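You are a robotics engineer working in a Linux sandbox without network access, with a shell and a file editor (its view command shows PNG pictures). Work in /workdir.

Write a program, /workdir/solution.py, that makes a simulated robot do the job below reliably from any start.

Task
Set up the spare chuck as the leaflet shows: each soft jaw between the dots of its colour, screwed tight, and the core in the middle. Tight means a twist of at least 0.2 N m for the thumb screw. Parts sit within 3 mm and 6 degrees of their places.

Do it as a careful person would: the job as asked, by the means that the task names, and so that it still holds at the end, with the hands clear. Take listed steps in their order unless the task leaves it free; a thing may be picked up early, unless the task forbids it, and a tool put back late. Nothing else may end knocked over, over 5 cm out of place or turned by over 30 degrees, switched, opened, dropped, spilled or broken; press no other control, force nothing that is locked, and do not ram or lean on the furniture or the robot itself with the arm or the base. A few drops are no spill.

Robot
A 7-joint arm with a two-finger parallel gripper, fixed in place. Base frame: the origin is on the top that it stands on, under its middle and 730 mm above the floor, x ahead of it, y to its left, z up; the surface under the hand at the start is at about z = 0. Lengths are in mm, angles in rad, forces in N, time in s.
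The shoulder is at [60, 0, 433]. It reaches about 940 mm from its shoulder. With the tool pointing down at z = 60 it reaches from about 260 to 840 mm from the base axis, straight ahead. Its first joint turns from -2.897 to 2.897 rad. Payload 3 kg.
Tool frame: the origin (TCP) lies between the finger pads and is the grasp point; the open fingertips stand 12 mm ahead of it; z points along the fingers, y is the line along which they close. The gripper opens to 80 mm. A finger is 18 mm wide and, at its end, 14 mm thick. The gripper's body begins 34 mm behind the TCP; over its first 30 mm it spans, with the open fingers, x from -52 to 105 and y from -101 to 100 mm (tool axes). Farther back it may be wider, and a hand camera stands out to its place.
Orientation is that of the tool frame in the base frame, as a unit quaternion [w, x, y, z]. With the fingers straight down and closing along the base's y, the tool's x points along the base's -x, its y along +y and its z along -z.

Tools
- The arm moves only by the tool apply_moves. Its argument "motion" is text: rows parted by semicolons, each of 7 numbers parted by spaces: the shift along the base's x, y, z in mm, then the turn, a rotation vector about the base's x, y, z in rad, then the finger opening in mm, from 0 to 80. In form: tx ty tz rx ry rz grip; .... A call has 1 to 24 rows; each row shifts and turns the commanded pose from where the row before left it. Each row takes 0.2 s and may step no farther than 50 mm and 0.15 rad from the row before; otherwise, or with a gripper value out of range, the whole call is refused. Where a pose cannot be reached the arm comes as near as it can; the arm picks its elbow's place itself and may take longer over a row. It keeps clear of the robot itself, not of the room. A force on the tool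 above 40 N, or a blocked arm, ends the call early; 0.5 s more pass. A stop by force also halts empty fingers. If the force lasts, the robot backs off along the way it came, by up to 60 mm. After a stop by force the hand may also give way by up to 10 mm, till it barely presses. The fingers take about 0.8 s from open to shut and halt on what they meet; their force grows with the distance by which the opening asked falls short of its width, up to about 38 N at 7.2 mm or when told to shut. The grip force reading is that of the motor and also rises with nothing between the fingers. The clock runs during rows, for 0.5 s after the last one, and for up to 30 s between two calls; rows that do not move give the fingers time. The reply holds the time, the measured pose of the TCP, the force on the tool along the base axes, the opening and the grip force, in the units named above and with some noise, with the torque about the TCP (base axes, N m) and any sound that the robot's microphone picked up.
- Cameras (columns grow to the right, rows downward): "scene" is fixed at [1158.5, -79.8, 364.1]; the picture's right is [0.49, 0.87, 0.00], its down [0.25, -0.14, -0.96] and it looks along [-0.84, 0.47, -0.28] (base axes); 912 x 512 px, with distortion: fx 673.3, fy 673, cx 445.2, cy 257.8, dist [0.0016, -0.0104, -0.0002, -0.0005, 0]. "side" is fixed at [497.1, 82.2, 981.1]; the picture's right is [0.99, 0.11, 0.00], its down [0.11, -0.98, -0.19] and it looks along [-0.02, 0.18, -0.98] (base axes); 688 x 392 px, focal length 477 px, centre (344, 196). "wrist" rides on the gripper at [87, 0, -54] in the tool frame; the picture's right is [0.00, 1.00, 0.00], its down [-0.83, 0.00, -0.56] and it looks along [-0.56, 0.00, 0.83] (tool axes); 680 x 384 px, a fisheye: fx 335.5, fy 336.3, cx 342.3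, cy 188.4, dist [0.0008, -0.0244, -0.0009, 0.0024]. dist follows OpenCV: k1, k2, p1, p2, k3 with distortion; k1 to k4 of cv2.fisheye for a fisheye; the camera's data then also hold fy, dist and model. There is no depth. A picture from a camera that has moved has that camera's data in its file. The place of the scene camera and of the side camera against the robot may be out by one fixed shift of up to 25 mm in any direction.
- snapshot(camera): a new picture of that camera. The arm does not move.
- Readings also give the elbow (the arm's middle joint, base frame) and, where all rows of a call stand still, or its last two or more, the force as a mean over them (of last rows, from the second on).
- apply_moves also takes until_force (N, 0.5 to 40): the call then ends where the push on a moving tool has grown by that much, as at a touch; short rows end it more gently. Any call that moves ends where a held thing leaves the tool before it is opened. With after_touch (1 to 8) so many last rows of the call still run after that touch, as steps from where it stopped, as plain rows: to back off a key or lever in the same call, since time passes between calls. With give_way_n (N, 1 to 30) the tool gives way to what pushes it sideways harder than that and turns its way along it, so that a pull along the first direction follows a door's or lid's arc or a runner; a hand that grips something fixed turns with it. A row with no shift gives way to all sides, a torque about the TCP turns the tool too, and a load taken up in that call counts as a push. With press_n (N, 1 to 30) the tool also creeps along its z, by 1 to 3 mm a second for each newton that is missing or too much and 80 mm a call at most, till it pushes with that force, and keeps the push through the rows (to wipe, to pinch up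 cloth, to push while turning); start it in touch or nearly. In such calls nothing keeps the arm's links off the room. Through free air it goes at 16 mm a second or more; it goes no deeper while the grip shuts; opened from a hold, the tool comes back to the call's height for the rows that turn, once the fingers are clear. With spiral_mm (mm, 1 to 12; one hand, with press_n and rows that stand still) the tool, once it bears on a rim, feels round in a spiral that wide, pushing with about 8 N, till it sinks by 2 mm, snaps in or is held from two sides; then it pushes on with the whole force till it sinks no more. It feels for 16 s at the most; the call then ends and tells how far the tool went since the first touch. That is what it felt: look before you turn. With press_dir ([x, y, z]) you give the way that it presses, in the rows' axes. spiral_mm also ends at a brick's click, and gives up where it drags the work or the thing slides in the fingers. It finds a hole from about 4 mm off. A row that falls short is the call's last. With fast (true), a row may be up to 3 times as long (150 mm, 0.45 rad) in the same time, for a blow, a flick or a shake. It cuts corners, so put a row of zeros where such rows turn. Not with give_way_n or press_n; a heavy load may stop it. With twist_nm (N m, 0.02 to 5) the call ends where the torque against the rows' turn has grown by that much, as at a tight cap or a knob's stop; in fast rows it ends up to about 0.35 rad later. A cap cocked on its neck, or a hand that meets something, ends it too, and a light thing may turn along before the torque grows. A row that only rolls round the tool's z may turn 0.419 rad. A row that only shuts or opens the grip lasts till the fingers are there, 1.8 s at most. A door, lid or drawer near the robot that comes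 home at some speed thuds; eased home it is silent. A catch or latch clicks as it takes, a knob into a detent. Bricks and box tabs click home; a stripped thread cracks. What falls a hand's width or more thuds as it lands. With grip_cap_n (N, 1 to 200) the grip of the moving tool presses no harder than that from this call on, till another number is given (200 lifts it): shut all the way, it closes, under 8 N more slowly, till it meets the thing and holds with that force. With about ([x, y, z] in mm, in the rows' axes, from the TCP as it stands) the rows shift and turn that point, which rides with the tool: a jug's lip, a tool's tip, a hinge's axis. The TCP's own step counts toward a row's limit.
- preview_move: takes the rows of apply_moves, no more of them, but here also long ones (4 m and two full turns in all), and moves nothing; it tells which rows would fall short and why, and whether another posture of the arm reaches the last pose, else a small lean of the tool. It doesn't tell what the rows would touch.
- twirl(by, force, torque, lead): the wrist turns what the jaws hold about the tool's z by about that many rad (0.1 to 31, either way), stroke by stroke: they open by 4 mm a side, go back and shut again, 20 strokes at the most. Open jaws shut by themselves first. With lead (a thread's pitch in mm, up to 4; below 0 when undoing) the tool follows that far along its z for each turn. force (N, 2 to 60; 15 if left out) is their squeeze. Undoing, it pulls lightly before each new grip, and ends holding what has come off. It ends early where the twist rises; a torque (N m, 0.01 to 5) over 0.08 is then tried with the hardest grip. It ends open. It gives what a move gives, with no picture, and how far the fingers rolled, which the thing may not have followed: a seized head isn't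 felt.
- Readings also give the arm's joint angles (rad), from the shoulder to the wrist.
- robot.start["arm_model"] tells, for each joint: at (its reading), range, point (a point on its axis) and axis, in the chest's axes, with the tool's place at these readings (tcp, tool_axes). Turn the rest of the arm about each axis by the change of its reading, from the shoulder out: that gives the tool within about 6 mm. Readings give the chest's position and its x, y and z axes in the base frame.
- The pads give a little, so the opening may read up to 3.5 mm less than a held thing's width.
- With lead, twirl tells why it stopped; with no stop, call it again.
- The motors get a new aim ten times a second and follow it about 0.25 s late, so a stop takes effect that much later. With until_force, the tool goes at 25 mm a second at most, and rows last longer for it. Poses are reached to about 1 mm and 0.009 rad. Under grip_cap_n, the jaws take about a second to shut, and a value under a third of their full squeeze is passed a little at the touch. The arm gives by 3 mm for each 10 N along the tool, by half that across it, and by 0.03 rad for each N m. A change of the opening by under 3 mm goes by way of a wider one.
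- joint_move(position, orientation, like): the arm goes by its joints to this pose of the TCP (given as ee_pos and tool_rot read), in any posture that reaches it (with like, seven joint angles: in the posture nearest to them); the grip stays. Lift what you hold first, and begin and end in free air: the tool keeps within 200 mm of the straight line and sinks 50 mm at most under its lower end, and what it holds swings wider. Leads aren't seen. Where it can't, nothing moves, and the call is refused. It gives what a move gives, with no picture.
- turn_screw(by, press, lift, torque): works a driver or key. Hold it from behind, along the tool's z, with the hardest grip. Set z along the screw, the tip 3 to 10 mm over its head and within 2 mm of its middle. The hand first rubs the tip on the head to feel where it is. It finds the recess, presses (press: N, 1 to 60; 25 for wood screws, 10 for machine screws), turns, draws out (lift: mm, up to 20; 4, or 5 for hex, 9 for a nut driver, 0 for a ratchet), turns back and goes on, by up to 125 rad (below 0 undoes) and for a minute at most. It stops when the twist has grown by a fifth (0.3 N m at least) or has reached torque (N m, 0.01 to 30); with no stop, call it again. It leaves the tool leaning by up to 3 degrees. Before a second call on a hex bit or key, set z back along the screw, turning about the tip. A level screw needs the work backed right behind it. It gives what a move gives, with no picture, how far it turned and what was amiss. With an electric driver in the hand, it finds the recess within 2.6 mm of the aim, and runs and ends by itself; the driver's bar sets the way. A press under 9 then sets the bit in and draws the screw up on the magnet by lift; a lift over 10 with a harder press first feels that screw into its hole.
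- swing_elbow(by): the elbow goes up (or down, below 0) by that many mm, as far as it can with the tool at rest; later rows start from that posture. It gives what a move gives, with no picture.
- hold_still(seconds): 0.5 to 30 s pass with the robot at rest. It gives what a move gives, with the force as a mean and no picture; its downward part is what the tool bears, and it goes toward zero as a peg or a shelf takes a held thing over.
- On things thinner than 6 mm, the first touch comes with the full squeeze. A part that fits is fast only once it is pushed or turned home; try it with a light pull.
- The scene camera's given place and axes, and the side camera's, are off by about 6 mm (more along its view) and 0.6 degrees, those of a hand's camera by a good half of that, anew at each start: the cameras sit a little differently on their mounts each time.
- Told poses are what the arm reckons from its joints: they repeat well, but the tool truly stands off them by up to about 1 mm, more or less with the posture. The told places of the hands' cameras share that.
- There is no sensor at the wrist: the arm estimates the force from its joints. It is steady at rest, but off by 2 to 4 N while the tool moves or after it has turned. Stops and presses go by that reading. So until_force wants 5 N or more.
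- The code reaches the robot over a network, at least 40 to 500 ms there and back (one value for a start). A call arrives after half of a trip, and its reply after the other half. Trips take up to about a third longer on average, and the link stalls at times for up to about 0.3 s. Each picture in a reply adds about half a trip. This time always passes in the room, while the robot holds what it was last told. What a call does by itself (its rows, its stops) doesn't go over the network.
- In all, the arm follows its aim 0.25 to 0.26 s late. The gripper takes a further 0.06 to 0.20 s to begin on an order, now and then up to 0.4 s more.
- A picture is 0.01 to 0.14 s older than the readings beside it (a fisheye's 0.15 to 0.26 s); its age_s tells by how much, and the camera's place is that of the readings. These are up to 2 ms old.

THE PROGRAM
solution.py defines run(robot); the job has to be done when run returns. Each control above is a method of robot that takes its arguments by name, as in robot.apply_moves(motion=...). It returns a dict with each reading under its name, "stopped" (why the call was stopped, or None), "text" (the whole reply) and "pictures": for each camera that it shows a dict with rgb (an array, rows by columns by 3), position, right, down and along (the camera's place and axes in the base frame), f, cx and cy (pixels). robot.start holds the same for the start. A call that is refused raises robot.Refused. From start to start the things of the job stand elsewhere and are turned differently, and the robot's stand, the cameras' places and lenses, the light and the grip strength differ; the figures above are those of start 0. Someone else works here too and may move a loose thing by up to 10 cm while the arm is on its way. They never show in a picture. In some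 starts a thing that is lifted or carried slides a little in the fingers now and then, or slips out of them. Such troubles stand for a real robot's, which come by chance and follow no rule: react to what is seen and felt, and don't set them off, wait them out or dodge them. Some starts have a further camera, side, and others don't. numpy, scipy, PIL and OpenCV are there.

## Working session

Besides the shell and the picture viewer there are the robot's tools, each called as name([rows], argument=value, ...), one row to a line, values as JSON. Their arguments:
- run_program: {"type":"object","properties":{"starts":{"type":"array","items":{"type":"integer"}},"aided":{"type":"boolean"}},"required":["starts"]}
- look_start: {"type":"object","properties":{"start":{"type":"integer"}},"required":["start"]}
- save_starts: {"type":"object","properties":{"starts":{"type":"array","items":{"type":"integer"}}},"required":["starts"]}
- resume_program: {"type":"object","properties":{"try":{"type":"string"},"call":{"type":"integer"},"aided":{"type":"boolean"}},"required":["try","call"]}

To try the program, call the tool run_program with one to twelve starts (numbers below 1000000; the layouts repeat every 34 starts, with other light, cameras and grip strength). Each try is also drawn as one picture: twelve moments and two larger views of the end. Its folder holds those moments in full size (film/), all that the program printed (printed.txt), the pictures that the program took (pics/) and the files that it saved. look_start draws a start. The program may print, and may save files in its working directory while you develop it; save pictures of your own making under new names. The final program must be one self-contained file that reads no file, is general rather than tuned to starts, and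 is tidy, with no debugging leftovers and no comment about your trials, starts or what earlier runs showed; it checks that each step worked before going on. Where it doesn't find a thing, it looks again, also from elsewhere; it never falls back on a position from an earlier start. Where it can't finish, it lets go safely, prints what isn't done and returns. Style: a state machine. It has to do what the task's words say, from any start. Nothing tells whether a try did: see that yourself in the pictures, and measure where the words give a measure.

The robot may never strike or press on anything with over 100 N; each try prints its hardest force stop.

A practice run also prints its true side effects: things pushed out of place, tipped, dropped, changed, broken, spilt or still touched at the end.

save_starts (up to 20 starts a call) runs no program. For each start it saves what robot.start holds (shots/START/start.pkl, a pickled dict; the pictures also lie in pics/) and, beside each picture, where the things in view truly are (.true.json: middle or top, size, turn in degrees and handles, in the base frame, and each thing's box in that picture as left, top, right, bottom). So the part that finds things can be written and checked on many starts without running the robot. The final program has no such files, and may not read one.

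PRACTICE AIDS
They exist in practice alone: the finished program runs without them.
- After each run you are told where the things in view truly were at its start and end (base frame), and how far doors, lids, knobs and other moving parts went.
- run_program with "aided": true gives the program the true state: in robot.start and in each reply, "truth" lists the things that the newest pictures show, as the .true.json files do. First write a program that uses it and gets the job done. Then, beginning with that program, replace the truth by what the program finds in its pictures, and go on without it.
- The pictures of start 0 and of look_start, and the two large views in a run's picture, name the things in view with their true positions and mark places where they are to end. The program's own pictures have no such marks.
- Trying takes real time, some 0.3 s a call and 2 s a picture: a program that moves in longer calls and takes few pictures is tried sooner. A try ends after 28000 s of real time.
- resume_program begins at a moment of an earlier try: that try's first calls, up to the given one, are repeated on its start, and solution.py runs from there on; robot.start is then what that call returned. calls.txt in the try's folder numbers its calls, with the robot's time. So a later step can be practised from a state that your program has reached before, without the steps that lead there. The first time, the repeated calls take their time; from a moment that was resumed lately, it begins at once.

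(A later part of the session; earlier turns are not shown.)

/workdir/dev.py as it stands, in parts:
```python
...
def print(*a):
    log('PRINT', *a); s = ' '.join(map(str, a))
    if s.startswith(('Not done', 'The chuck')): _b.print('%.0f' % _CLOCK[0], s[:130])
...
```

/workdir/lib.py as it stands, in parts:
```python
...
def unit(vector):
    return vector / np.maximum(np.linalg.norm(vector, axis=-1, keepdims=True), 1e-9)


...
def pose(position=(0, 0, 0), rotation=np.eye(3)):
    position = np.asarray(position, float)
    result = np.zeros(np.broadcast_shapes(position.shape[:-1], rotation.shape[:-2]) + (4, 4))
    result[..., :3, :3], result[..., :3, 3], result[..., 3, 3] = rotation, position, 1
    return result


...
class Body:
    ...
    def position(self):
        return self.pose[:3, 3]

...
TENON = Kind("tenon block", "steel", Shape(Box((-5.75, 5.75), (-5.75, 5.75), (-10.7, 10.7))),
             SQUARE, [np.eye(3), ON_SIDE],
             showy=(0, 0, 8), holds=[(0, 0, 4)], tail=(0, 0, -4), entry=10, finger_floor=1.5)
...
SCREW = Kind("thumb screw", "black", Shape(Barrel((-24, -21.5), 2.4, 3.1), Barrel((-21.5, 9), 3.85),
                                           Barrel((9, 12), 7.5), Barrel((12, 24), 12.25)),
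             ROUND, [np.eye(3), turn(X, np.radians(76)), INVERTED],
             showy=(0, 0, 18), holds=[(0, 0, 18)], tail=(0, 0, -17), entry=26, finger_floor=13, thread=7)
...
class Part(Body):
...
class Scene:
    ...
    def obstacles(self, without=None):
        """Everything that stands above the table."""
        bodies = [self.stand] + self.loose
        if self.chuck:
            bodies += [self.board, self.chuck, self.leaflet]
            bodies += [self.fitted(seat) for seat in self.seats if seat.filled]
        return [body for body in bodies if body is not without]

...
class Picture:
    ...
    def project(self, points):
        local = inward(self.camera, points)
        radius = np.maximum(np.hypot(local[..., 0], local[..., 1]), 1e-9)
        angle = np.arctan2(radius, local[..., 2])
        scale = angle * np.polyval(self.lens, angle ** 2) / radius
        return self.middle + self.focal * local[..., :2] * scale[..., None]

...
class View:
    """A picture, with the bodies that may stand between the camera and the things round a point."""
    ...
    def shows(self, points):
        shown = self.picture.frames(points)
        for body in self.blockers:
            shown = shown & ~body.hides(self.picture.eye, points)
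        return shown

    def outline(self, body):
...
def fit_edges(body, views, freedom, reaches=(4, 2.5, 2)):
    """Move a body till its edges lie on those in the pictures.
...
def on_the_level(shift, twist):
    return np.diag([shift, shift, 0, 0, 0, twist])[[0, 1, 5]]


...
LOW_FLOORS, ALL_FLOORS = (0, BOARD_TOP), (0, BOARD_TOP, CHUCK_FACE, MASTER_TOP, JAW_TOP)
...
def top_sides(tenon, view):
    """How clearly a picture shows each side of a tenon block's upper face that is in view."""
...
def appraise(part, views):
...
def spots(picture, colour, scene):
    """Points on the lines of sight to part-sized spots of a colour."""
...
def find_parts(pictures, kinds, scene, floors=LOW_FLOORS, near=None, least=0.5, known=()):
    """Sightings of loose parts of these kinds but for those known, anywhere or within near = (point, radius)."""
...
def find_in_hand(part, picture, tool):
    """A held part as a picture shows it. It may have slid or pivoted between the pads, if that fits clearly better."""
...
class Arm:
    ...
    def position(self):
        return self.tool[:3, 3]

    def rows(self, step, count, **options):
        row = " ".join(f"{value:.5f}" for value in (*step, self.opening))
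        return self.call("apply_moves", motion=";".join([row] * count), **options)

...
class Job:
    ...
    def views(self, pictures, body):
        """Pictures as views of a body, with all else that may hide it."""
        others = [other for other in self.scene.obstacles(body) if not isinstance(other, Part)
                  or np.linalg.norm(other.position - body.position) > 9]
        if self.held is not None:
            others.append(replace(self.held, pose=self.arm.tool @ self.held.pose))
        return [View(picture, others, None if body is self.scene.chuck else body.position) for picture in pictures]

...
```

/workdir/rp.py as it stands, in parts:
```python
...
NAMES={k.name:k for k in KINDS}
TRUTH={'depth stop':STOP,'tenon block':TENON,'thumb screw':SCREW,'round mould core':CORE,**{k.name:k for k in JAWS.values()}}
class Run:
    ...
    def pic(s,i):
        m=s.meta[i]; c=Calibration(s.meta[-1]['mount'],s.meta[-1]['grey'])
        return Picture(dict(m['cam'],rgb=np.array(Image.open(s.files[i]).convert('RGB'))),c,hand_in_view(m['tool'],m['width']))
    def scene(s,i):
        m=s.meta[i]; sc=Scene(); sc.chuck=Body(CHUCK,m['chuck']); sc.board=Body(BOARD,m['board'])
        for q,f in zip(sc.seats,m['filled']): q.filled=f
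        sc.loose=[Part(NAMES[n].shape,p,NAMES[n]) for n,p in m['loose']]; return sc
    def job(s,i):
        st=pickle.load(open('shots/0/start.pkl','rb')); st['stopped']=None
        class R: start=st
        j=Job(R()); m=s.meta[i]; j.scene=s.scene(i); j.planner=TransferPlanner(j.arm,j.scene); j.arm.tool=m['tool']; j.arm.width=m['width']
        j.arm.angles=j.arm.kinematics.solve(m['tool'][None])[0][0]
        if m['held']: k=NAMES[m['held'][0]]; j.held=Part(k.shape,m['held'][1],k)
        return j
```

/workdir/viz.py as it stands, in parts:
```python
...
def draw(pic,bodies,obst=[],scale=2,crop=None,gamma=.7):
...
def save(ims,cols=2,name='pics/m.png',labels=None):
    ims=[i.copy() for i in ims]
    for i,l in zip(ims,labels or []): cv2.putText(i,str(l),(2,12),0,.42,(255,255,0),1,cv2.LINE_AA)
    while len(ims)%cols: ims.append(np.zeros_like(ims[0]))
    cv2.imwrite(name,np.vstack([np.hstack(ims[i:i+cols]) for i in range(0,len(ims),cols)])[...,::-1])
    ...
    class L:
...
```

```bash
cd /workdir; export OMP_NUM_THREADS=1 OPENBLAS_NUM_THREADS=1; cat > ns.py <<'E'
"""approach pictures after which the part was 'not seen', with the truth"""
from rp import *
import sys,re
ims=[];labels=[]
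for run in sys.argv[1:]:
    r=Run(run); L=open(r.run+'/log.txt').read().split('\n')
    for n,l in enumerate(L):
        if 'not seen where it was' in l and 'approach' in l:
            i=int([x for x in L[:n] if ' snap ' in x][-1].split()[-1]); m=r.meta[i]; k=NAMES[m['part'][0]]; part=Part(k.shape,m['part'][1],k)
            j=r.job(i); p=r.pic(i); j.scene.loose=[q for q in j.scene.loose if np.linalg.norm(q.position-part.position)>3]; v=j.views([p],part); seen=fit_edges(part,v,on_the_level(3,.1),(8,4,2.5,2))
            d=sorted([(round(np.linalg.norm(part.position-t['centre'])),t['tilt']) for t in m['truth'] or [] if TRUTH.get(t['name']) is k])[:1]
            print(run,i,k.name,part.position.round(),'truth dist,tilt',d,'q%.2f'%appraise(seen,v).quality,len(v[0].outline(part).points),len(View(p).outline(part).points),np.round(top_sides(seen,v[0]),2) if k is TENON else '')
            ims.append(draw(p,[seen],scale=2,crop=(p.project(part.position),60))); labels.append(f'{run[4:]}:{i}')
save(ims[:10],5,labels=labels)
E
timeout 200 python ns.py 018_start{1,4,19,21} 015_start{20,26,29}
```

```text
018_start1 23 tenon block [416. 334.  19.] truth dist,tilt [(85, 0)] q0.02 31 31 [0.05 0.07 0.01 0.15]
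018_start4 23 tenon block [ 74. 228.  19.] truth dist,tilt [(1, 0)] q0.42 29 29 [0.88 0.17 0.83 1.  ]
018_start19 20 tenon block [449. 186.  19.] truth dist,tilt [(55, 0)] q0.01 27 27 [0.   0.03 0.02 0.06]
018_start21 49 thumb screw [231. 209.  33.] truth dist,tilt [(61, 180)] q0.07 63 63 
015_start20 55 thumb screw [858. 167.  33.] truth dist,tilt [(64, 180)] q0.11 99 99 
015_start26 25 tenon block [438. 272.  68.] truth dist,tilt [(64, 0)] q0.07 30 30 [0.28 0.52 0.21 0.15]
015_start26 29 tenon block [456. 270.  68.] truth dist,tilt [(46, 0)] q0.20 30 30 [0.72 0.05 0.24 0.05]
015_start26 33 tenon block [506. 174.  14.] truth dist,tilt [(68, 0)] q0.16 30 30 [1.   0.   0.18 0.06]
015_start26 37 tenon block [509. 238.  54.] truth dist,tilt [(35, 0)] q0.05 26 30 [0.01 0.43]
015_start26 41 tenon block [415. 263.  68.] truth dist,tilt [(87, 0)] q0.09 32 32 [0.77 0.04 0.05 0.15]
015_start26 45 tenon block [509. 255.  68.] truth dist,tilt [(18, 0)] q0.03 30 30 [0.   0.32 0.41 0.15]
015_start26 49 tenon block [418. 260.  68.] truth dist,tilt [(85, 0)] q0.16 32 32 [0.51 0.34 0.14 0.12]
015_start26 53 tenon block [418. 259.  68.] truth dist,tilt [(85, 0)] q0.16 32 32 [0.64 0.33 0.18 0.1 ]
015_start26 57 tenon block [418. 259.  68.] truth dist,tilt [(85, 0)] q0.14 30 30 [0.56 0.17 0.22 0.13]
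015_start26 61 tenon block [526. 273.  68.] truth dist,tilt [(24, 0)] q0.11 32 32 [1.   0.03 0.   0.08]
015_start26 65 tenon block [449. 288.  73.] truth dist,tilt [(57, 0)] q0.29 27 27 [0.54 0.25 0.37 0.98]
015_start26 69 tenon block [433. 219.  59.] truth dist,tilt [(86, 0)] q0.14 26 26 [0.46 0.05 0.58 0.1 ]
015_start26 73 tenon block [439. 235.  54.] truth dist,tilt [(73, 0)] q0.17 30 30 [0.4  0.19 0.25 0.12]
015_start26 77 tenon block [506. 175.  14.] truth dist,tilt [(68, 0)] q0.17 30 30 [1.   0.04 0.14 0.  ]
015_start26 84 tenon block [-188.  374.    6.] truth dist,tilt [(637, 0)] q0.01 30 30 [0.04 0.03 0.   0.08]
015_start26 94 tenon block [294. 144.   6.] truth dist,tilt [(201, 0)] q0.07 30 30 [0.1  0.07 0.16 0.33]
015_start26 122 thumb screw [469. 350.  86.] truth dist,tilt [(106, 0)] q0.01 62 162 
015_start29 49 thumb screw [775. 270.  33.] truth dist,tilt [(61, 180)] q0.09 66 86 
```

View /workdir/pics/m.png

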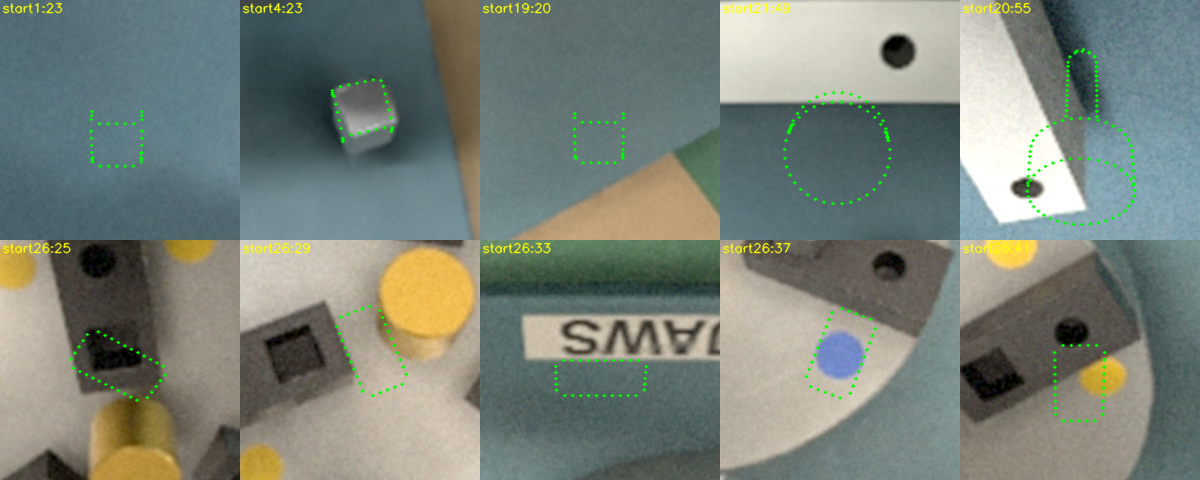

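```bash
cd /workdir; export OMP_NUM_THREADS=1 OPENBLAS_NUM_THREADS=1; python - <<'E'
from rp import *
r=Run('018_start21')
print([(t['centre'],t['tilt']) for t in r.meta[49]['truth'] if t['name']=='thumb screw'])
c=[np.array(t['centre']) for t in r.meta[49]['truth'] if t['name']=='thumb screw' and t['tilt']>90][0]
ims=[];labels=[]
for i in range(50,78):
    p=r.pic(i); sc=r.scene(i)
    if View(p,sc.obstacles()).shows(c) and np.linalg.norm(p.eye-c)<330:
        S=find_parts([p],[SCREW],sc,ALL_FLOORS,least=.2,known=sc.loose); S=[s for s in S if np.linalg.norm(s.part.position-c)<30]
        sp=[np.linalg.norm(np.cross(c-p.eye,unit(s-p.eye))).round() for s in spots(p,'black',sc)]
        print(i,r.meta[i]['tag'],np.linalg.norm(p.eye-c).round(),[(round(s.quality,2),s.part.position.round(),s.part.pose[2,2].round(1)) for s in S],sorted(sp)[:1])
        ims.append(draw(p,[s.part for s in S],scale=2,crop=(p.project(c),55))); labels.append(i)
save(ims[:10],5,labels=labels)
E
grep "plan \|PRINT\|note" runs/018_start21/log.txt | awk '$1>760 && $1<960' | cut -c1-130; for r in 1 4; do grep -B14 "does not go in" runs/018_start$r/log.txt | grep -v "snap\|joint" | cut -c1-140| sed 's/apply_moves//; s/Tz.*//'; grep -A16 "does not go in" runs/018_start$r/log.txt | grep "until_force': 6" | cut -c1-100; done
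```

```text
[([260.0, 377.0, 77.0], 0), ([171.0, 198.0, 32.0], 180), ([260.0, 483.0, 77.0], 0)]
763 PRINT thumb screw at yellow: tight
763   plan thumb screw [230.81 209.29  33.  ] up 1.00 pitch 20 place 20 thumb screw at red rise 0 open 36 $2.2 cpu 3.4
773 PRINT approach: the thumb screw is not seen where it was
889 PRINT search: a move was stopped: the arm was blocked (arm near the robot's body); the commanded pose is now the measured one
904   plan thumb screw [171.09 197.71  32.  ] up -1.00 pitch 50 place 26 None rise 0.0 open 18 $4.2 cpu 7.1
957   note thumb [211. 616.  17.] up0.2 q0.74
957   plan thumb screw [210.86 615.57  16.94] up 0.24 pitch -20 place 56 thumb screw at red rise 6.5 open 36 $3.2 cpu 3.3
904       [277.9 193.  113.4] F [-2.3 -0.9 -3.1] 
904 STATE insert
910     TRUE in hand thumb screw [ 1.53 -0.31 27.44] tilt 2
910   chuck [291.44 429.94   0.  ] moved [-0.5  -0.12  0.  ] 0.09 met 0.72
910   seated yellow soft jaw () ('q0.98 s198', array([-0.82, -0.46, -0.42]))
910   in hand [ 3.93  0.   26.31] -> [ 3.84  0.06 26.59] turn [-0.  -0.1  0. ]
913      {'until_force': 10} [263.1 482.6 146.9] F [ 2.2  1.7 -1.9] 
914       [262.  482.  141.9] F [-0.1 -1.8 -3.7] 
915       [263.  482.4 141.2] F [-0.3 -1.1 -1.9] 
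916       [262.9 482.4 142.4] F [ 1.6  0.  -2. ] 
918      {'until_force': 6} [262.  482.2 137.3] F [-2.9  0.7  1. ] 
918 PRINT insert: the thumb screw at yellow does not go in
930     apply_moves {'until_force': 6} [262.1 482.4 111.8] F [-1.4 -3.1  0.9] Tz -0.2 w 24.1   stopp
420      {'until_force': 8} [704.4 250.2  58.2] F [-0.6 -1.9  1.7] 
421       [704.4 250.   58.2] F [-0.5 -3.6  1.6] 
423       [703.8 250.2  99.8] F [-0.7 -2.5 -3. ] 
424       [704.8 250.5 149.7] F [-0.7 -1.8 -1.9] 
424 STATE insert
428     TRUE in hand thumb screw [-0.07  0.15 25.1 ] tilt 1
428   chuck [469.46 289.67   0.  ] moved [-0.12  0.17  0.  ] -0.05 met 0.66
428   seated yellow soft jaw () ('q0.86 s151', array([ 0.48, -0.34, -0.06]))
428   in hand [ 0.21  0.   25.2 ] -> [ 0.52  0.16 24.99] turn [-0.    2.08  0.  ]
431      {'until_force': 10} [415.8 258.8 144.9] F [-1.4 -1.1 -0.6] 
431       [415.8 258.7 140. ] F [ 1.2 -0.2 -0.7] 
433      {'until_force': 6} [416.3 259.2 135. ] F [-1.2 -0.5 -0.4] 
433 PRINT insert: the thumb screw at yellow does not go in
443     apply_moves {'until_force': 6} [416.5 258.8 109.9] F [1.  0.2 0. ] Tz -0.35 w 24.3   stoppedTraceback (most recent call last):
  File "<stdin>", line 13, in <module>
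  File "/workdir/viz.py", line 18, in save
    cv2.imwrite(name,np.vstack([np.hstack(ims[i:i+cols]) for i in range(0,len(ims),cols)])[...,::-1])
                     ~~~~~~~~~^^^^^^^^^^^^^^^^^^^^^^^^^^^^^^^^^^^^^^^^^^^^^^^^^^^^^^^^^^^^
    return _nx.concatenate(arrs, 0, dtype=dtype, casting=casting)
           ~~~~~~~~~~~~~~~^^^^^^^^^^^^^^^^^^^^^^^^^^^^^^^^^^^^^^^
ValueError: need at least one array to concatenate
```

View /workdir/pics/m.png

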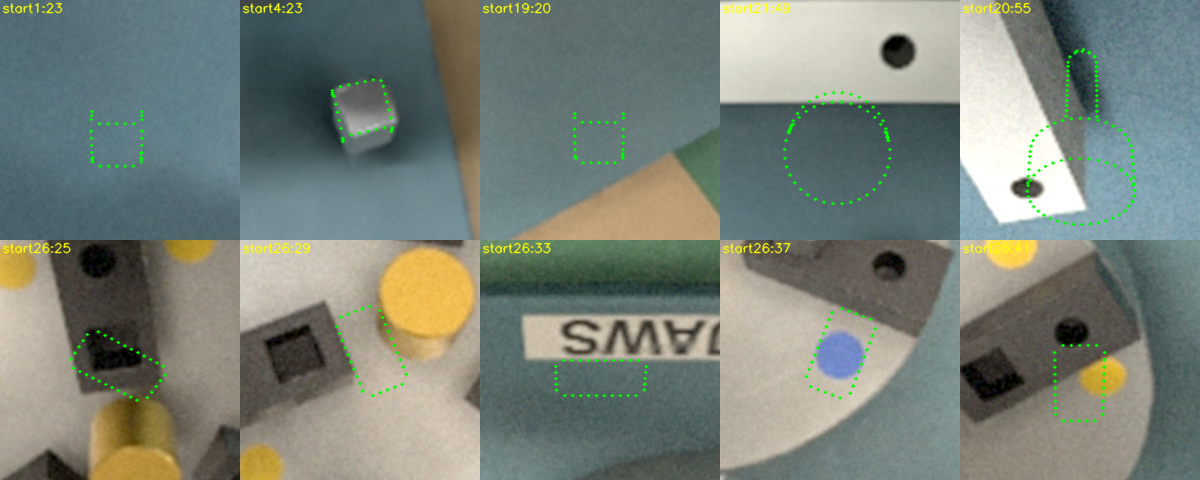

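```bash
cd /workdir; export OMP_NUM_THREADS=1 OPENBLAS_NUM_THREADS=1; awk '$1>=345 && $1<=492' runs/018_start22/log.txt | grep "TRUE\|in hand\|force': 6\|seated\|plan\|chuck" | sed 's/apply_moves//; s/Tz.*//; s/  */ /g' | cut -c1-130 | head -42; python - <<'E'
from rp import *
r=Run('018_start22'); ims=[];labels=[]
ids=[i for i,m in enumerate(r.meta) if m['tag']=='insert' and 345<m['time']<492]
for i in (ids[0],ids[1],ids[-1]):
    m=r.meta[i]; p=r.pic(i); part=Part(SCREW.shape,m['tool']@m['held'][1],SCREW); f=find_in_hand(part,p,m['tool'])
    for b in (part,f): ims.append(draw(p,[b],scale=1.4,crop=(p.project(part.position),120))); labels.append(i)
save(ims[:4],4,labels=labels)
E
```

```text
363 TRUE in hand thumb screw [12.98 -0.01 18.64] tilt 4
363 chuck [570.2 89.79 0. ] moved [0. 0. 0.] 0.0 met 0.42
363 seated yellow soft jaw () ('q0.94 s116', array([ 0.41, -0.25, -0.64]))
365 in hand [13.71 -0. 16.55] -> [11.28 0.04 19.07] turn [-0. -9.39 -0. ]
369 {'until_force': 6} [519.6 58.5 132.3] F [ 0. -0.8 2.5] 
372 TRUE in hand thumb screw [12.42 -0.04 18.75] tilt 6
372 chuck [570.2 89.79 0. ] moved [0. 0. 0.] 0.0 met 0.45
372 seated yellow soft jaw () ('q0.94 s156', array([ 0.5 , 0.3 , -0.44]))
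372 in hand [11.28 0.04 19.07] -> [11.05 0. 18.91] turn [ 0. -0.05 0. ]
377 {'until_force': 6} [521.4 56.4 132.8] F [1.2 0.5 1.3] 
380 TRUE in hand thumb screw [12.72 -0.62 18.13] tilt 6
380 chuck [570.2 89.79 0. ] moved [0. 0. 0.] 0.0 met 0.56
380 seated yellow soft jaw () ('q0.94 s155', array([ 0.08, 0.23, -0.57]))
380 in hand [11.05 0. 18.91] -> [11.2 0.17 19.09] turn [-0. -0.02 0. ]
387 {'until_force': 6} [519.3 58.1 132.1] F [-1.2 0. 1.4] 
390 TRUE in hand thumb screw [12.6 -0.65 18.23] tilt 6
390 chuck [570.2 89.79 0. ] moved [0. 0. 0.] 0.0 met 0.65
390 seated yellow soft jaw () ('q0.94 s154', array([ 0.2 , 0.18, -0.54]))
390 in hand [11.2 0.17 19.09] -> [11.09 0.2 19.06] turn [-0. -0.06 -0. ]
395 {'until_force': 6} [520. 56.2 132.4] F [-0.3 -0.6 2.4] 
398 TRUE in hand thumb screw [12.66 -0.52 19.19] tilt 6
398 chuck [570.2 89.79 0. ] moved [0. 0. 0.] 0.0 met 0.61
398 seated yellow soft jaw () ('q0.94 s158', array([ 0.27, 0.15, -0.54]))
398 in hand [11.09 0.2 19.06] -> [11.26 0.15 19.27] turn [-0. -0.03 -0. ]
404 {'until_force': 6} [521.1 58.3 132.6] F [-1.3 0.3 1.2] 
407 TRUE in hand thumb screw [12.8 0.09 19.2 ] tilt 6
407 chuck [570.2 89.79 0. ] moved [0. 0. 0.] 0.0 met 0.69
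407 seated yellow soft jaw () ('q0.94 s156', array([ 0.19, 0.24, -0.4 ]))
407 in hand [11.26 0.15 19.27] -> [11.14 0.24 19.23] turn [ 0. -0.06 0. ]
413 {'until_force': 6} [522.6 56.1 132.6] F [ 0.4 -1.5 0.6] 
416 TRUE in hand thumb screw [13.09 -0.22 18.84] tilt 6
416 chuck [570.2 89.79 0. ] moved [0. 0. 0.] 0.0 met 0.58
416 seated yellow soft jaw () ('q0.94 s159', array([ 0.12, 0.3 , -0.44]))
416 in hand [11.14 0.24 19.23] -> [10.96 0.26 19.06] turn [-0. 0.04 0. ]
421 {'until_force': 6} [518.3 59.5 131.9] F [-0.7 -0.9 1. ] 
432 TRUE in hand thumb screw [12.73 -0.67 18.39] tilt 82
435 in hand [10.96 0.26 19.06] -> [12.66 0.32 18.65] turn [-0. 8. -0.]
452 plan thumb screw [421.61 185.41 16.94] up 0.24 pitch 28 place 48 thumb screw at blue rise 6.5 open 36 $3.3 cpu 3.4
476 TRUE in hand thumb screw [15.31 -0.32 17.8 ] tilt 0
476 chuck [570.2 89.79 0. ] moved [0. 0. 0.] 0.0 met 0.48
476 seated blue soft jaw () ('q0.94 s146', array([ 0.27, -0.01, -0.44]))
476 in hand [14.61 0. 17. ] -> [15.46 -0.12 17.75] turn [-0. -0.16 -0. ]
```

View /workdir/pics/m.png

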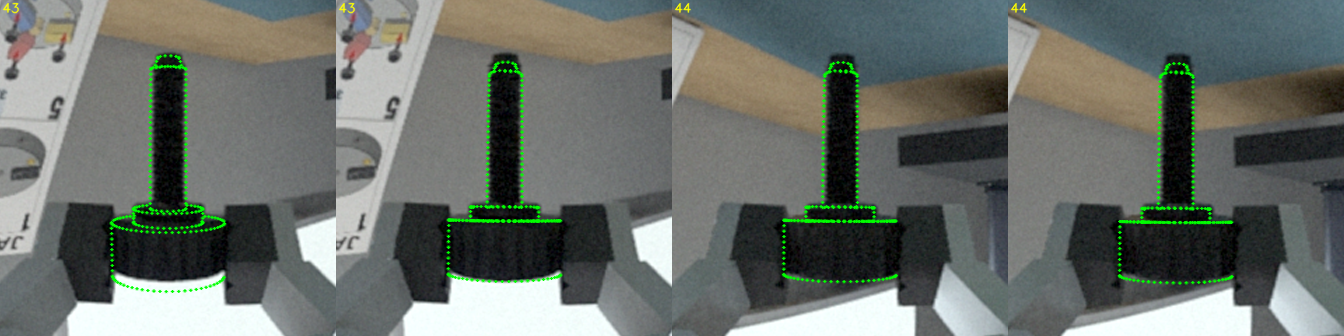

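```bash
cd /workdir; wc -l src/*.py; cat build.sh; cat src/a_geometry.py src/b_kit.py
```

```text
  217 src/a_geometry.py
  108 src/b_kit.py
  100 src/c_arm.py
   72 src/d_scene.py
  266 src/e_pictures.py
  177 src/f_parts.py
  147 src/g_motion.py
  239 src/h_transfers.py
  507 src/j_job.py
 1833 total
#!/bin/sh
# build.sh [extra files...] : concatenates the modules (and extras) into solution.py
cat src/[a-z]_*.py > lib.py && cat lib.py "$@" > solution.py
"""Set up the spare chuck as its leaflet shows.

The parts go in in the leaflet's order: depth stop, tenon blocks, soft jaws, thumb screws, core.
Everything is found with the wrist camera. Lengths are in mm, angles in rad, forces in N, and a
pose is a 4 x 4 matrix in the base frame unless its name says otherwise.
"""
from dataclasses import dataclass, field, replace
from enum import Enum, auto
from functools import cached_property, lru_cache
from itertools import islice, product

import cv2
import numpy as np
from scipy.spatial.transform import Rotation

X, Y, Z = np.eye(3)


# ---------------------------------------------------------------------------------------------
# Poses and shapes
# ---------------------------------------------------------------------------------------------

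def unit(vector):
    return vector / np.maximum(np.linalg.norm(vector, axis=-1, keepdims=True), 1e-9)


def turn(axis, angle):
    """Rotation matrices about unit axes; both arguments may be arrays."""
    axis, angle = np.asarray(axis, float), np.asarray(angle, float)[..., None, None]
    cross = np.cross(np.eye(3), axis[..., None, :])
    return np.eye(3) + np.sin(angle) * cross + (1 - np.cos(angle)) * (cross @ cross)


def pose(position=(0, 0, 0), rotation=np.eye(3)):
    position = np.asarray(position, float)
    result = np.zeros(np.broadcast_shapes(position.shape[:-1], rotation.shape[:-2]) + (4, 4))
    result[..., :3, :3], result[..., :3, 3], result[..., 3, 3] = rotation, position, 1
    return result


def shifted(frame, step):
    return pose(frame[..., :3, 3] + step, frame[..., :3, :3])


def nudged(frame, change):
    """The frame after a shift (change[:3]) and a turn about its own origin (change[3:])."""
    return pose(frame[:3, 3] + change[:3], Rotation.from_rotvec(change[3:]).as_matrix() @ frame[:3, :3])


def outward(frame, points):
    """Points given in a frame (or in many frames), expressed in its parent frame."""
    return points @ np.swapaxes(frame[..., :3, :3], -1, -2) + frame[..., None, :3, 3]


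def inward(frame, points):
    return (points - frame[:3, 3]) @ frame[:3, :3]


def turn_between(start, end):
    return Rotation.from_matrix(end[..., :3, :3] @ np.swapaxes(start[..., :3, :3], -1, -2)).as_rotvec()


def grid(*ranges):
    """All combinations of the given values, one to a row."""
    return np.stack(np.meshgrid(*ranges, indexing="ij"), -1).reshape(-1, len(ranges))


def circle(radius, centre, count):
    """Points and tangents of a level circle."""
    angle = (np.arange(count)[:, None] + 0.5) * 2 * np.pi / count
    cos, sin = np.cos(angle), np.sin(angle)
    return centre + radius * (cos * X + sin * Y), cos * Y - sin * X


def line(start, end, count):
    """Points and tangents of a straight edge, its corners left out."""
    start, end = np.asarray(start, float), np.asarray(end, float)
    share = np.arange(1, count + 1)[:, None] / (count + 1)
    return start + share * (end - start), np.ones_like(share) * unit(end - start)


def joined(edges):
    return tuple(np.concatenate(column) for column in zip(*edges))


def square(side, centre, count):
    corners = np.asarray(centre) + side / 2 * np.array([X + Y, Y - X, -X - Y, X - Y])
    return joined([line(corners[i - 1], corners[i], count) for i in range(4)])


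def overlap_of_slabs(start, step, half):
    """Where, as a share of its step, a ray enters and leaves the region |coordinate| < half."""
    step = np.where(np.abs(step) < 1e-9, 1e-9, step)
    near, far = (-half - start) / step, (half - start) / step
    return np.minimum(near, far), np.maximum(near, far)


class Box:
    def __init__(self, x, y, z, frame=pose()):
        low, high = np.sort([x, y, z]).T
        self.half = (high - low) / 2
        self.frame = frame @ pose((high + low) / 2)

    def distance(self, points):
        excess = np.abs(inward(self.frame, points)) - self.half
        return np.linalg.norm(np.maximum(excess, 0), axis=-1) + np.minimum(excess.max(-1), 0)

    def hides(self, eye, points):
        start = inward(self.frame, eye)
        enter, leave = overlap_of_slabs(start, inward(self.frame, points) - start, self.half - 0.2)
        return np.maximum(enter.max(-1), 0) < np.minimum(leave.min(-1), 1)

    def surface(self, spacing):
        points = grid(*[np.linspace(-1, 1, int(np.ceil(2 * h / spacing)) + 1) for h in self.half])
        return outward(self.frame, points[np.abs(points).max(1) == 1] * self.half)

    def edges(self, eye, spacing):
        return self.twelve_edges(*np.clip(2 * self.half / spacing, 3, 40).astype(int))

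    @lru_cache(maxsize=None)
    def twelve_edges(self, *counts):
        edges = []
        for axis, count in enumerate(counts):
            for corner in grid((-1, 1), (-1, 1)):
                ends = [np.insert(corner, axis, end) * self.half for end in (-1, 1)]
                edges.append(line(*outward(self.frame, np.array(ends)), count))
        return joined(edges)


class Barrel:
    """An upright cylinder, or a cone if the radius at its top differs."""

    def __init__(self, z, radius, top_radius=None, at=(0, 0)):
        self.centre, self.half = np.array([*at, np.mean(z)]), (z[1] - z[0]) / 2
        self.radii = np.array([radius, top_radius or radius])

    def radius_at(self, height):
        return np.interp(height, (-self.half, self.half), self.radii)

    def distance(self, points):
        local = points - self.centre
        radial = np.hypot(local[..., 0], local[..., 1]) - self.radius_at(local[..., 2])
        axial = np.abs(local[..., 2]) - self.half
        return np.hypot(np.maximum(radial, 0), np.maximum(axial, 0)) + np.minimum(np.maximum(radial, axial), 0)

    def hides(self, eye, points):
        start, step = eye - self.centre, points - eye
        enter, leave = overlap_of_slabs(start[2], step[..., 2], self.half - 0.2)
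        nearest = -(step[..., :2] @ start[:2]) / np.maximum((step[..., :2] ** 2).sum(-1), 1e-9)
        enter, leave = np.maximum(enter, 0), np.minimum(leave, 1)
        passing = start + np.clip(nearest, enter, leave)[..., None] * step
        inside = np.hypot(passing[..., 0], passing[..., 1]) < self.radius_at(passing[..., 2]) - 0.2
        return (enter < leave) & inside

    def surface(self, spacing):
        heights = np.linspace(-self.half, self.half, int(np.ceil(2 * self.half / spacing)) + 1)
        rings = [(self.radius_at(height), height) for height in heights]
        rings += [(radius, height) for rim, height in zip(self.radii, (-self.half, self.half))
                  for radius in np.arange(rim - spacing, 0, -spacing)]
        return np.concatenate([circle(radius, self.centre + height * Z, max(int(6.3 * radius / spacing), 4))[0]
                               for radius, height in rings])

    def edges(self, eye, spacing):
        ends = self.centre + np.outer((-self.half, self.half), Z)
        edges = [circle(radius, end, int(np.clip(6.3 * radius / spacing, 8, 90)))
                 for radius, end in zip(self.radii, ends)]
        away = (eye - self.centre)[:2]
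        lean = np.diff(self.radii)[0] / (2 * self.half) * (eye - self.centre)[2]
        spread = (self.radii.mean() + lean) / max(np.linalg.norm(away), 1e-6)
        if abs(spread) < 1:
            for angle in np.arctan2(away[1], away[0]) + np.arccos(spread) * np.array([-1, 1]):
                radial = np.cos(angle) * X + np.sin(angle) * Y
                edges.append(line(*(ends + np.outer(self.radii, radial)), max(int(2 * self.half / spacing), 2)))
        return joined(edges)


class Shape:
    """A union of solids, with the level outlines of its holes and dots as marks."""

    def __init__(self, *solids, marks=()):
        self.solids, self.marks = solids, list(marks)

    def distance(self, points):
        return np.min([solid.distance(points) for solid in self.solids], axis=0)

    def hides(self, eye, points):
        return np.any([solid.hides(eye, points) for solid in self.solids], axis=0)

    @lru_cache(maxsize=None)
    def surface(self, spacing):
        points = np.concatenate([solid.surface(spacing) for solid in self.solids])
        return points[self.distance(points) > -0.1]

    def edges(self, eye, spacing):
        """Points and tangents of the edges, outlines and marks that show from a place."""
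        marks = [mark for mark in self.marks if abs(unit(eye - mark[0][0])[2]) > 0.35]
        points, tangents = joined([solid.edges(eye, spacing) for solid in self.solids] + marks)
        shown = ~self.hides(eye, points)
        return points[shown], tangents[shown]


@dataclass(eq=False)
class Body:
    shape: Shape
    pose: np.ndarray

    @property
    def position(self):
        return self.pose[:3, 3]

    def distance(self, points):
        return self.shape.distance(inward(self.pose, points))

    def hides(self, eye, points):
        return self.shape.hides(inward(self.pose, eye), inward(self.pose, points))


# ---------------------------------------------------------------------------------------------
# The kit. The chuck's and the board's frames lie on the table under the chuck's axis, with y
# towards the leaflet; a part's frame lies in its middle, with z up as it is fitted.
# ---------------------------------------------------------------------------------------------

BOARD_TOP, RACK_TOP, CHUCK_FACE, MASTER_TOP, JAW_TOP = 8.0, 42.0, 48.0, 62.0, 86.0
STATIONS = {colour: pose(rotation=turn(Z, np.radians(angle)))
            for colour, angle in (("red", 90), ("yellow", 210), ("blue", 330))}
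DOT_RADIUS = 6.25
DOTS = {colour: outward(station, np.array([[57.4, -23.3, 48.2], [57.4, 23.3, 48.2]]))
        for colour, station in STATIONS.items()}


def station_marks(colour):
    points, tangents = joined([square(13, (37, 0, MASTER_TOP), 4), circle(4.2, (61, 0, MASTER_TOP), 8)])
    station = STATIONS[colour]
    return joined([(outward(station, points), tangents @ station[:3, :3].T)]
                  + [circle(DOT_RADIUS, dot, 20) for dot in DOTS[colour]])


CHUCK = Shape(Barrel((BOARD_TOP, CHUCK_FACE), 75),
              *[Box((24, 75), (-11, 11), (CHUCK_FACE, MASTER_TOP), station) for station in STATIONS.values()],
              marks=[circle(9, CHUCK_FACE * Z, 16)] + [station_marks(colour) for colour in STATIONS])
SHEET = Box((-420, 420), (-130, 190), (0, BOARD_TOP))
BOARD = Shape(SHEET, Box((156, 314), (-53, -27), (BOARD_TOP, RACK_TOP)), Box((153, 187), (63, 97), (BOARD_TOP, 23)))
LEAFLET_AND_WALL = Shape(Box((-235, 235), (0, 200), (-20, 305), pose((0, 203, 0), turn(X, np.radians(-28)))),
                         Box((-1500, 1500), (400, 600), (0, 1500)))
TABLE = Shape(Box((-2000, 2000), (-2000, 2000), (-200, 0)))
STAND = Shape(Box((-200, 147.5), (-130, 215), (70, 100)), Barrel((0, 70), 150, at=(-10, 30)),
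              Barrel((100, 300), 85, at=(60, 0)), Barrel((100, 1200), 30, at=(-160, 175)))

ROUND = [turn(Z, angle) for angle in np.arange(24) * np.pi / 12]
SQUARE = [turn(Z, angle) @ turn(X, flip) for angle in np.arange(4) * np.pi / 2 for flip in (0, np.pi)]
ON_SIDE, ON_END, INVERTED = turn(X, np.pi / 2), turn(Y, np.pi / 2), turn(X, np.pi)


@dataclass(eq=False)
class Kind:
    name: str
    colour: str
    shape: Shape
    symmetries: list        # turns that leave the part the same
    rests: list             # the ways it can stand or lie
    showy: tuple            # where its colour shows best
    holds: list             # where the pads may take it, the best place first
    tail: tuple             # where they take it when it stands on its head
    entry: float            # how far it sinks from the rim of its seat
    finger_floor: float     # the fingertips stay above this height on the part, so that it can go right in
    closings: tuple = (Y,)  # the lines along which the fingers may close, but for the symmetries
    thread: float = 0.0     # how far it is screwed down after it has been put in

    @property
    def is_round(self):
        return self.symmetries is ROUND


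STOP = Kind("depth stop", "yellow", Shape(Barrel((-20, -18), 6.3, 8), Barrel((-18, -4), 8), Barrel((-4, 20), 12.25)),
            ROUND, [np.eye(3), ON_SIDE, INVERTED],
            showy=(0, 0, 8), holds=[(0, 0, 10)], tail=(0, 0, -16), entry=16, finger_floor=12.5)
TENON = Kind("tenon block", "steel", Shape(Box((-5.75, 5.75), (-5.75, 5.75), (-10.7, 10.7))),
             SQUARE, [np.eye(3), ON_SIDE],
             showy=(0, 0, 8), holds=[(0, 0, 4)], tail=(0, 0, -4), entry=10, finger_floor=1.5)
JAW_HOLE = np.array([[12.0, 0, 12]])
JAW_SHAPE = Shape(Box((-26.7, 26.7), (-12.9, 12.9), (-11.75, 11.75)),
                  marks=[circle(4.5, (12, 0, 12), 16), circle(4.5, (12, 0, -12), 16), square(14, (-12, 0, -12), 5)])
JAWS = {colour: Kind(f"{colour} soft jaw", colour, JAW_SHAPE, [np.eye(3)], [np.eye(3), ON_SIDE, ON_END],
                     showy=(0, 0, 0), holds=[(-2, 0, 3), (-16, 0, 3), (14, 0, 3)], tail=(0, 0, -4), entry=12,
                     finger_floor=-9, closings=(Y, -Y, X, -X)) for colour in STATIONS}
SCREW = Kind("thumb screw", "black", Shape(Barrel((-24, -21.5), 2.4, 3.1), Barrel((-21.5, 9), 3.85),
                                           Barrel((9, 12), 7.5), Barrel((12, 24), 12.25)),
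             ROUND, [np.eye(3), turn(X, np.radians(76)), INVERTED],
             showy=(0, 0, 18), holds=[(0, 0, 18)], tail=(0, 0, -17), entry=26, finger_floor=13, thread=7)
CORE = Kind("core", "copper", Shape(Barrel((-26.5, -23.5), 18.5, 21.25), Barrel((-23.5, 3.3), 21.25),
                                    Barrel((3.3, 23), 14.3, 12.3), Barrel((23, 26.5), 12.3, 9.5)),
            ROUND, [np.eye(3), ON_SIDE, INVERTED],
            showy=(0, 0, 3), holds=[(0, 0, -2)], tail=(0, 0, -16), entry=14, finger_floor=-10)
KINDS = [STOP, TENON, *JAWS.values(), SCREW, CORE]


@dataclass(eq=False)
class Part(Body):
    kind: Kind

    def skin(self, spacing=5):
        return outward(self.pose, self.shape.surface(spacing))


@dataclass(eq=False)
class Seat:
    """One step of the leaflet: a kind of part and its place in the chuck's frame."""
    name: str
    kind: Kind
    place: np.ndarray
    filled: bool = False


def leaflet_steps():
    """The seats, step by step; within a step their order is free."""
    def at(colour, radius, height):
        return STATIONS[colour] @ pose((radius, 0, height))

    return [[Seat("depth stop", STOP, pose((0, 0, 52)))],
            [Seat(f"tenon block at {colour}", TENON, at(colour, 37, 63)) for colour in STATIONS],
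            [Seat(f"{colour} soft jaw", JAWS[colour], at(colour, 49, 74)) for colour in STATIONS],
            [Seat(f"thumb screw at {colour}", SCREW, at(colour, 61, 77)) for colour in STATIONS],
            [Seat("core", CORE, pose((0, 0, 98.5)))]]
```

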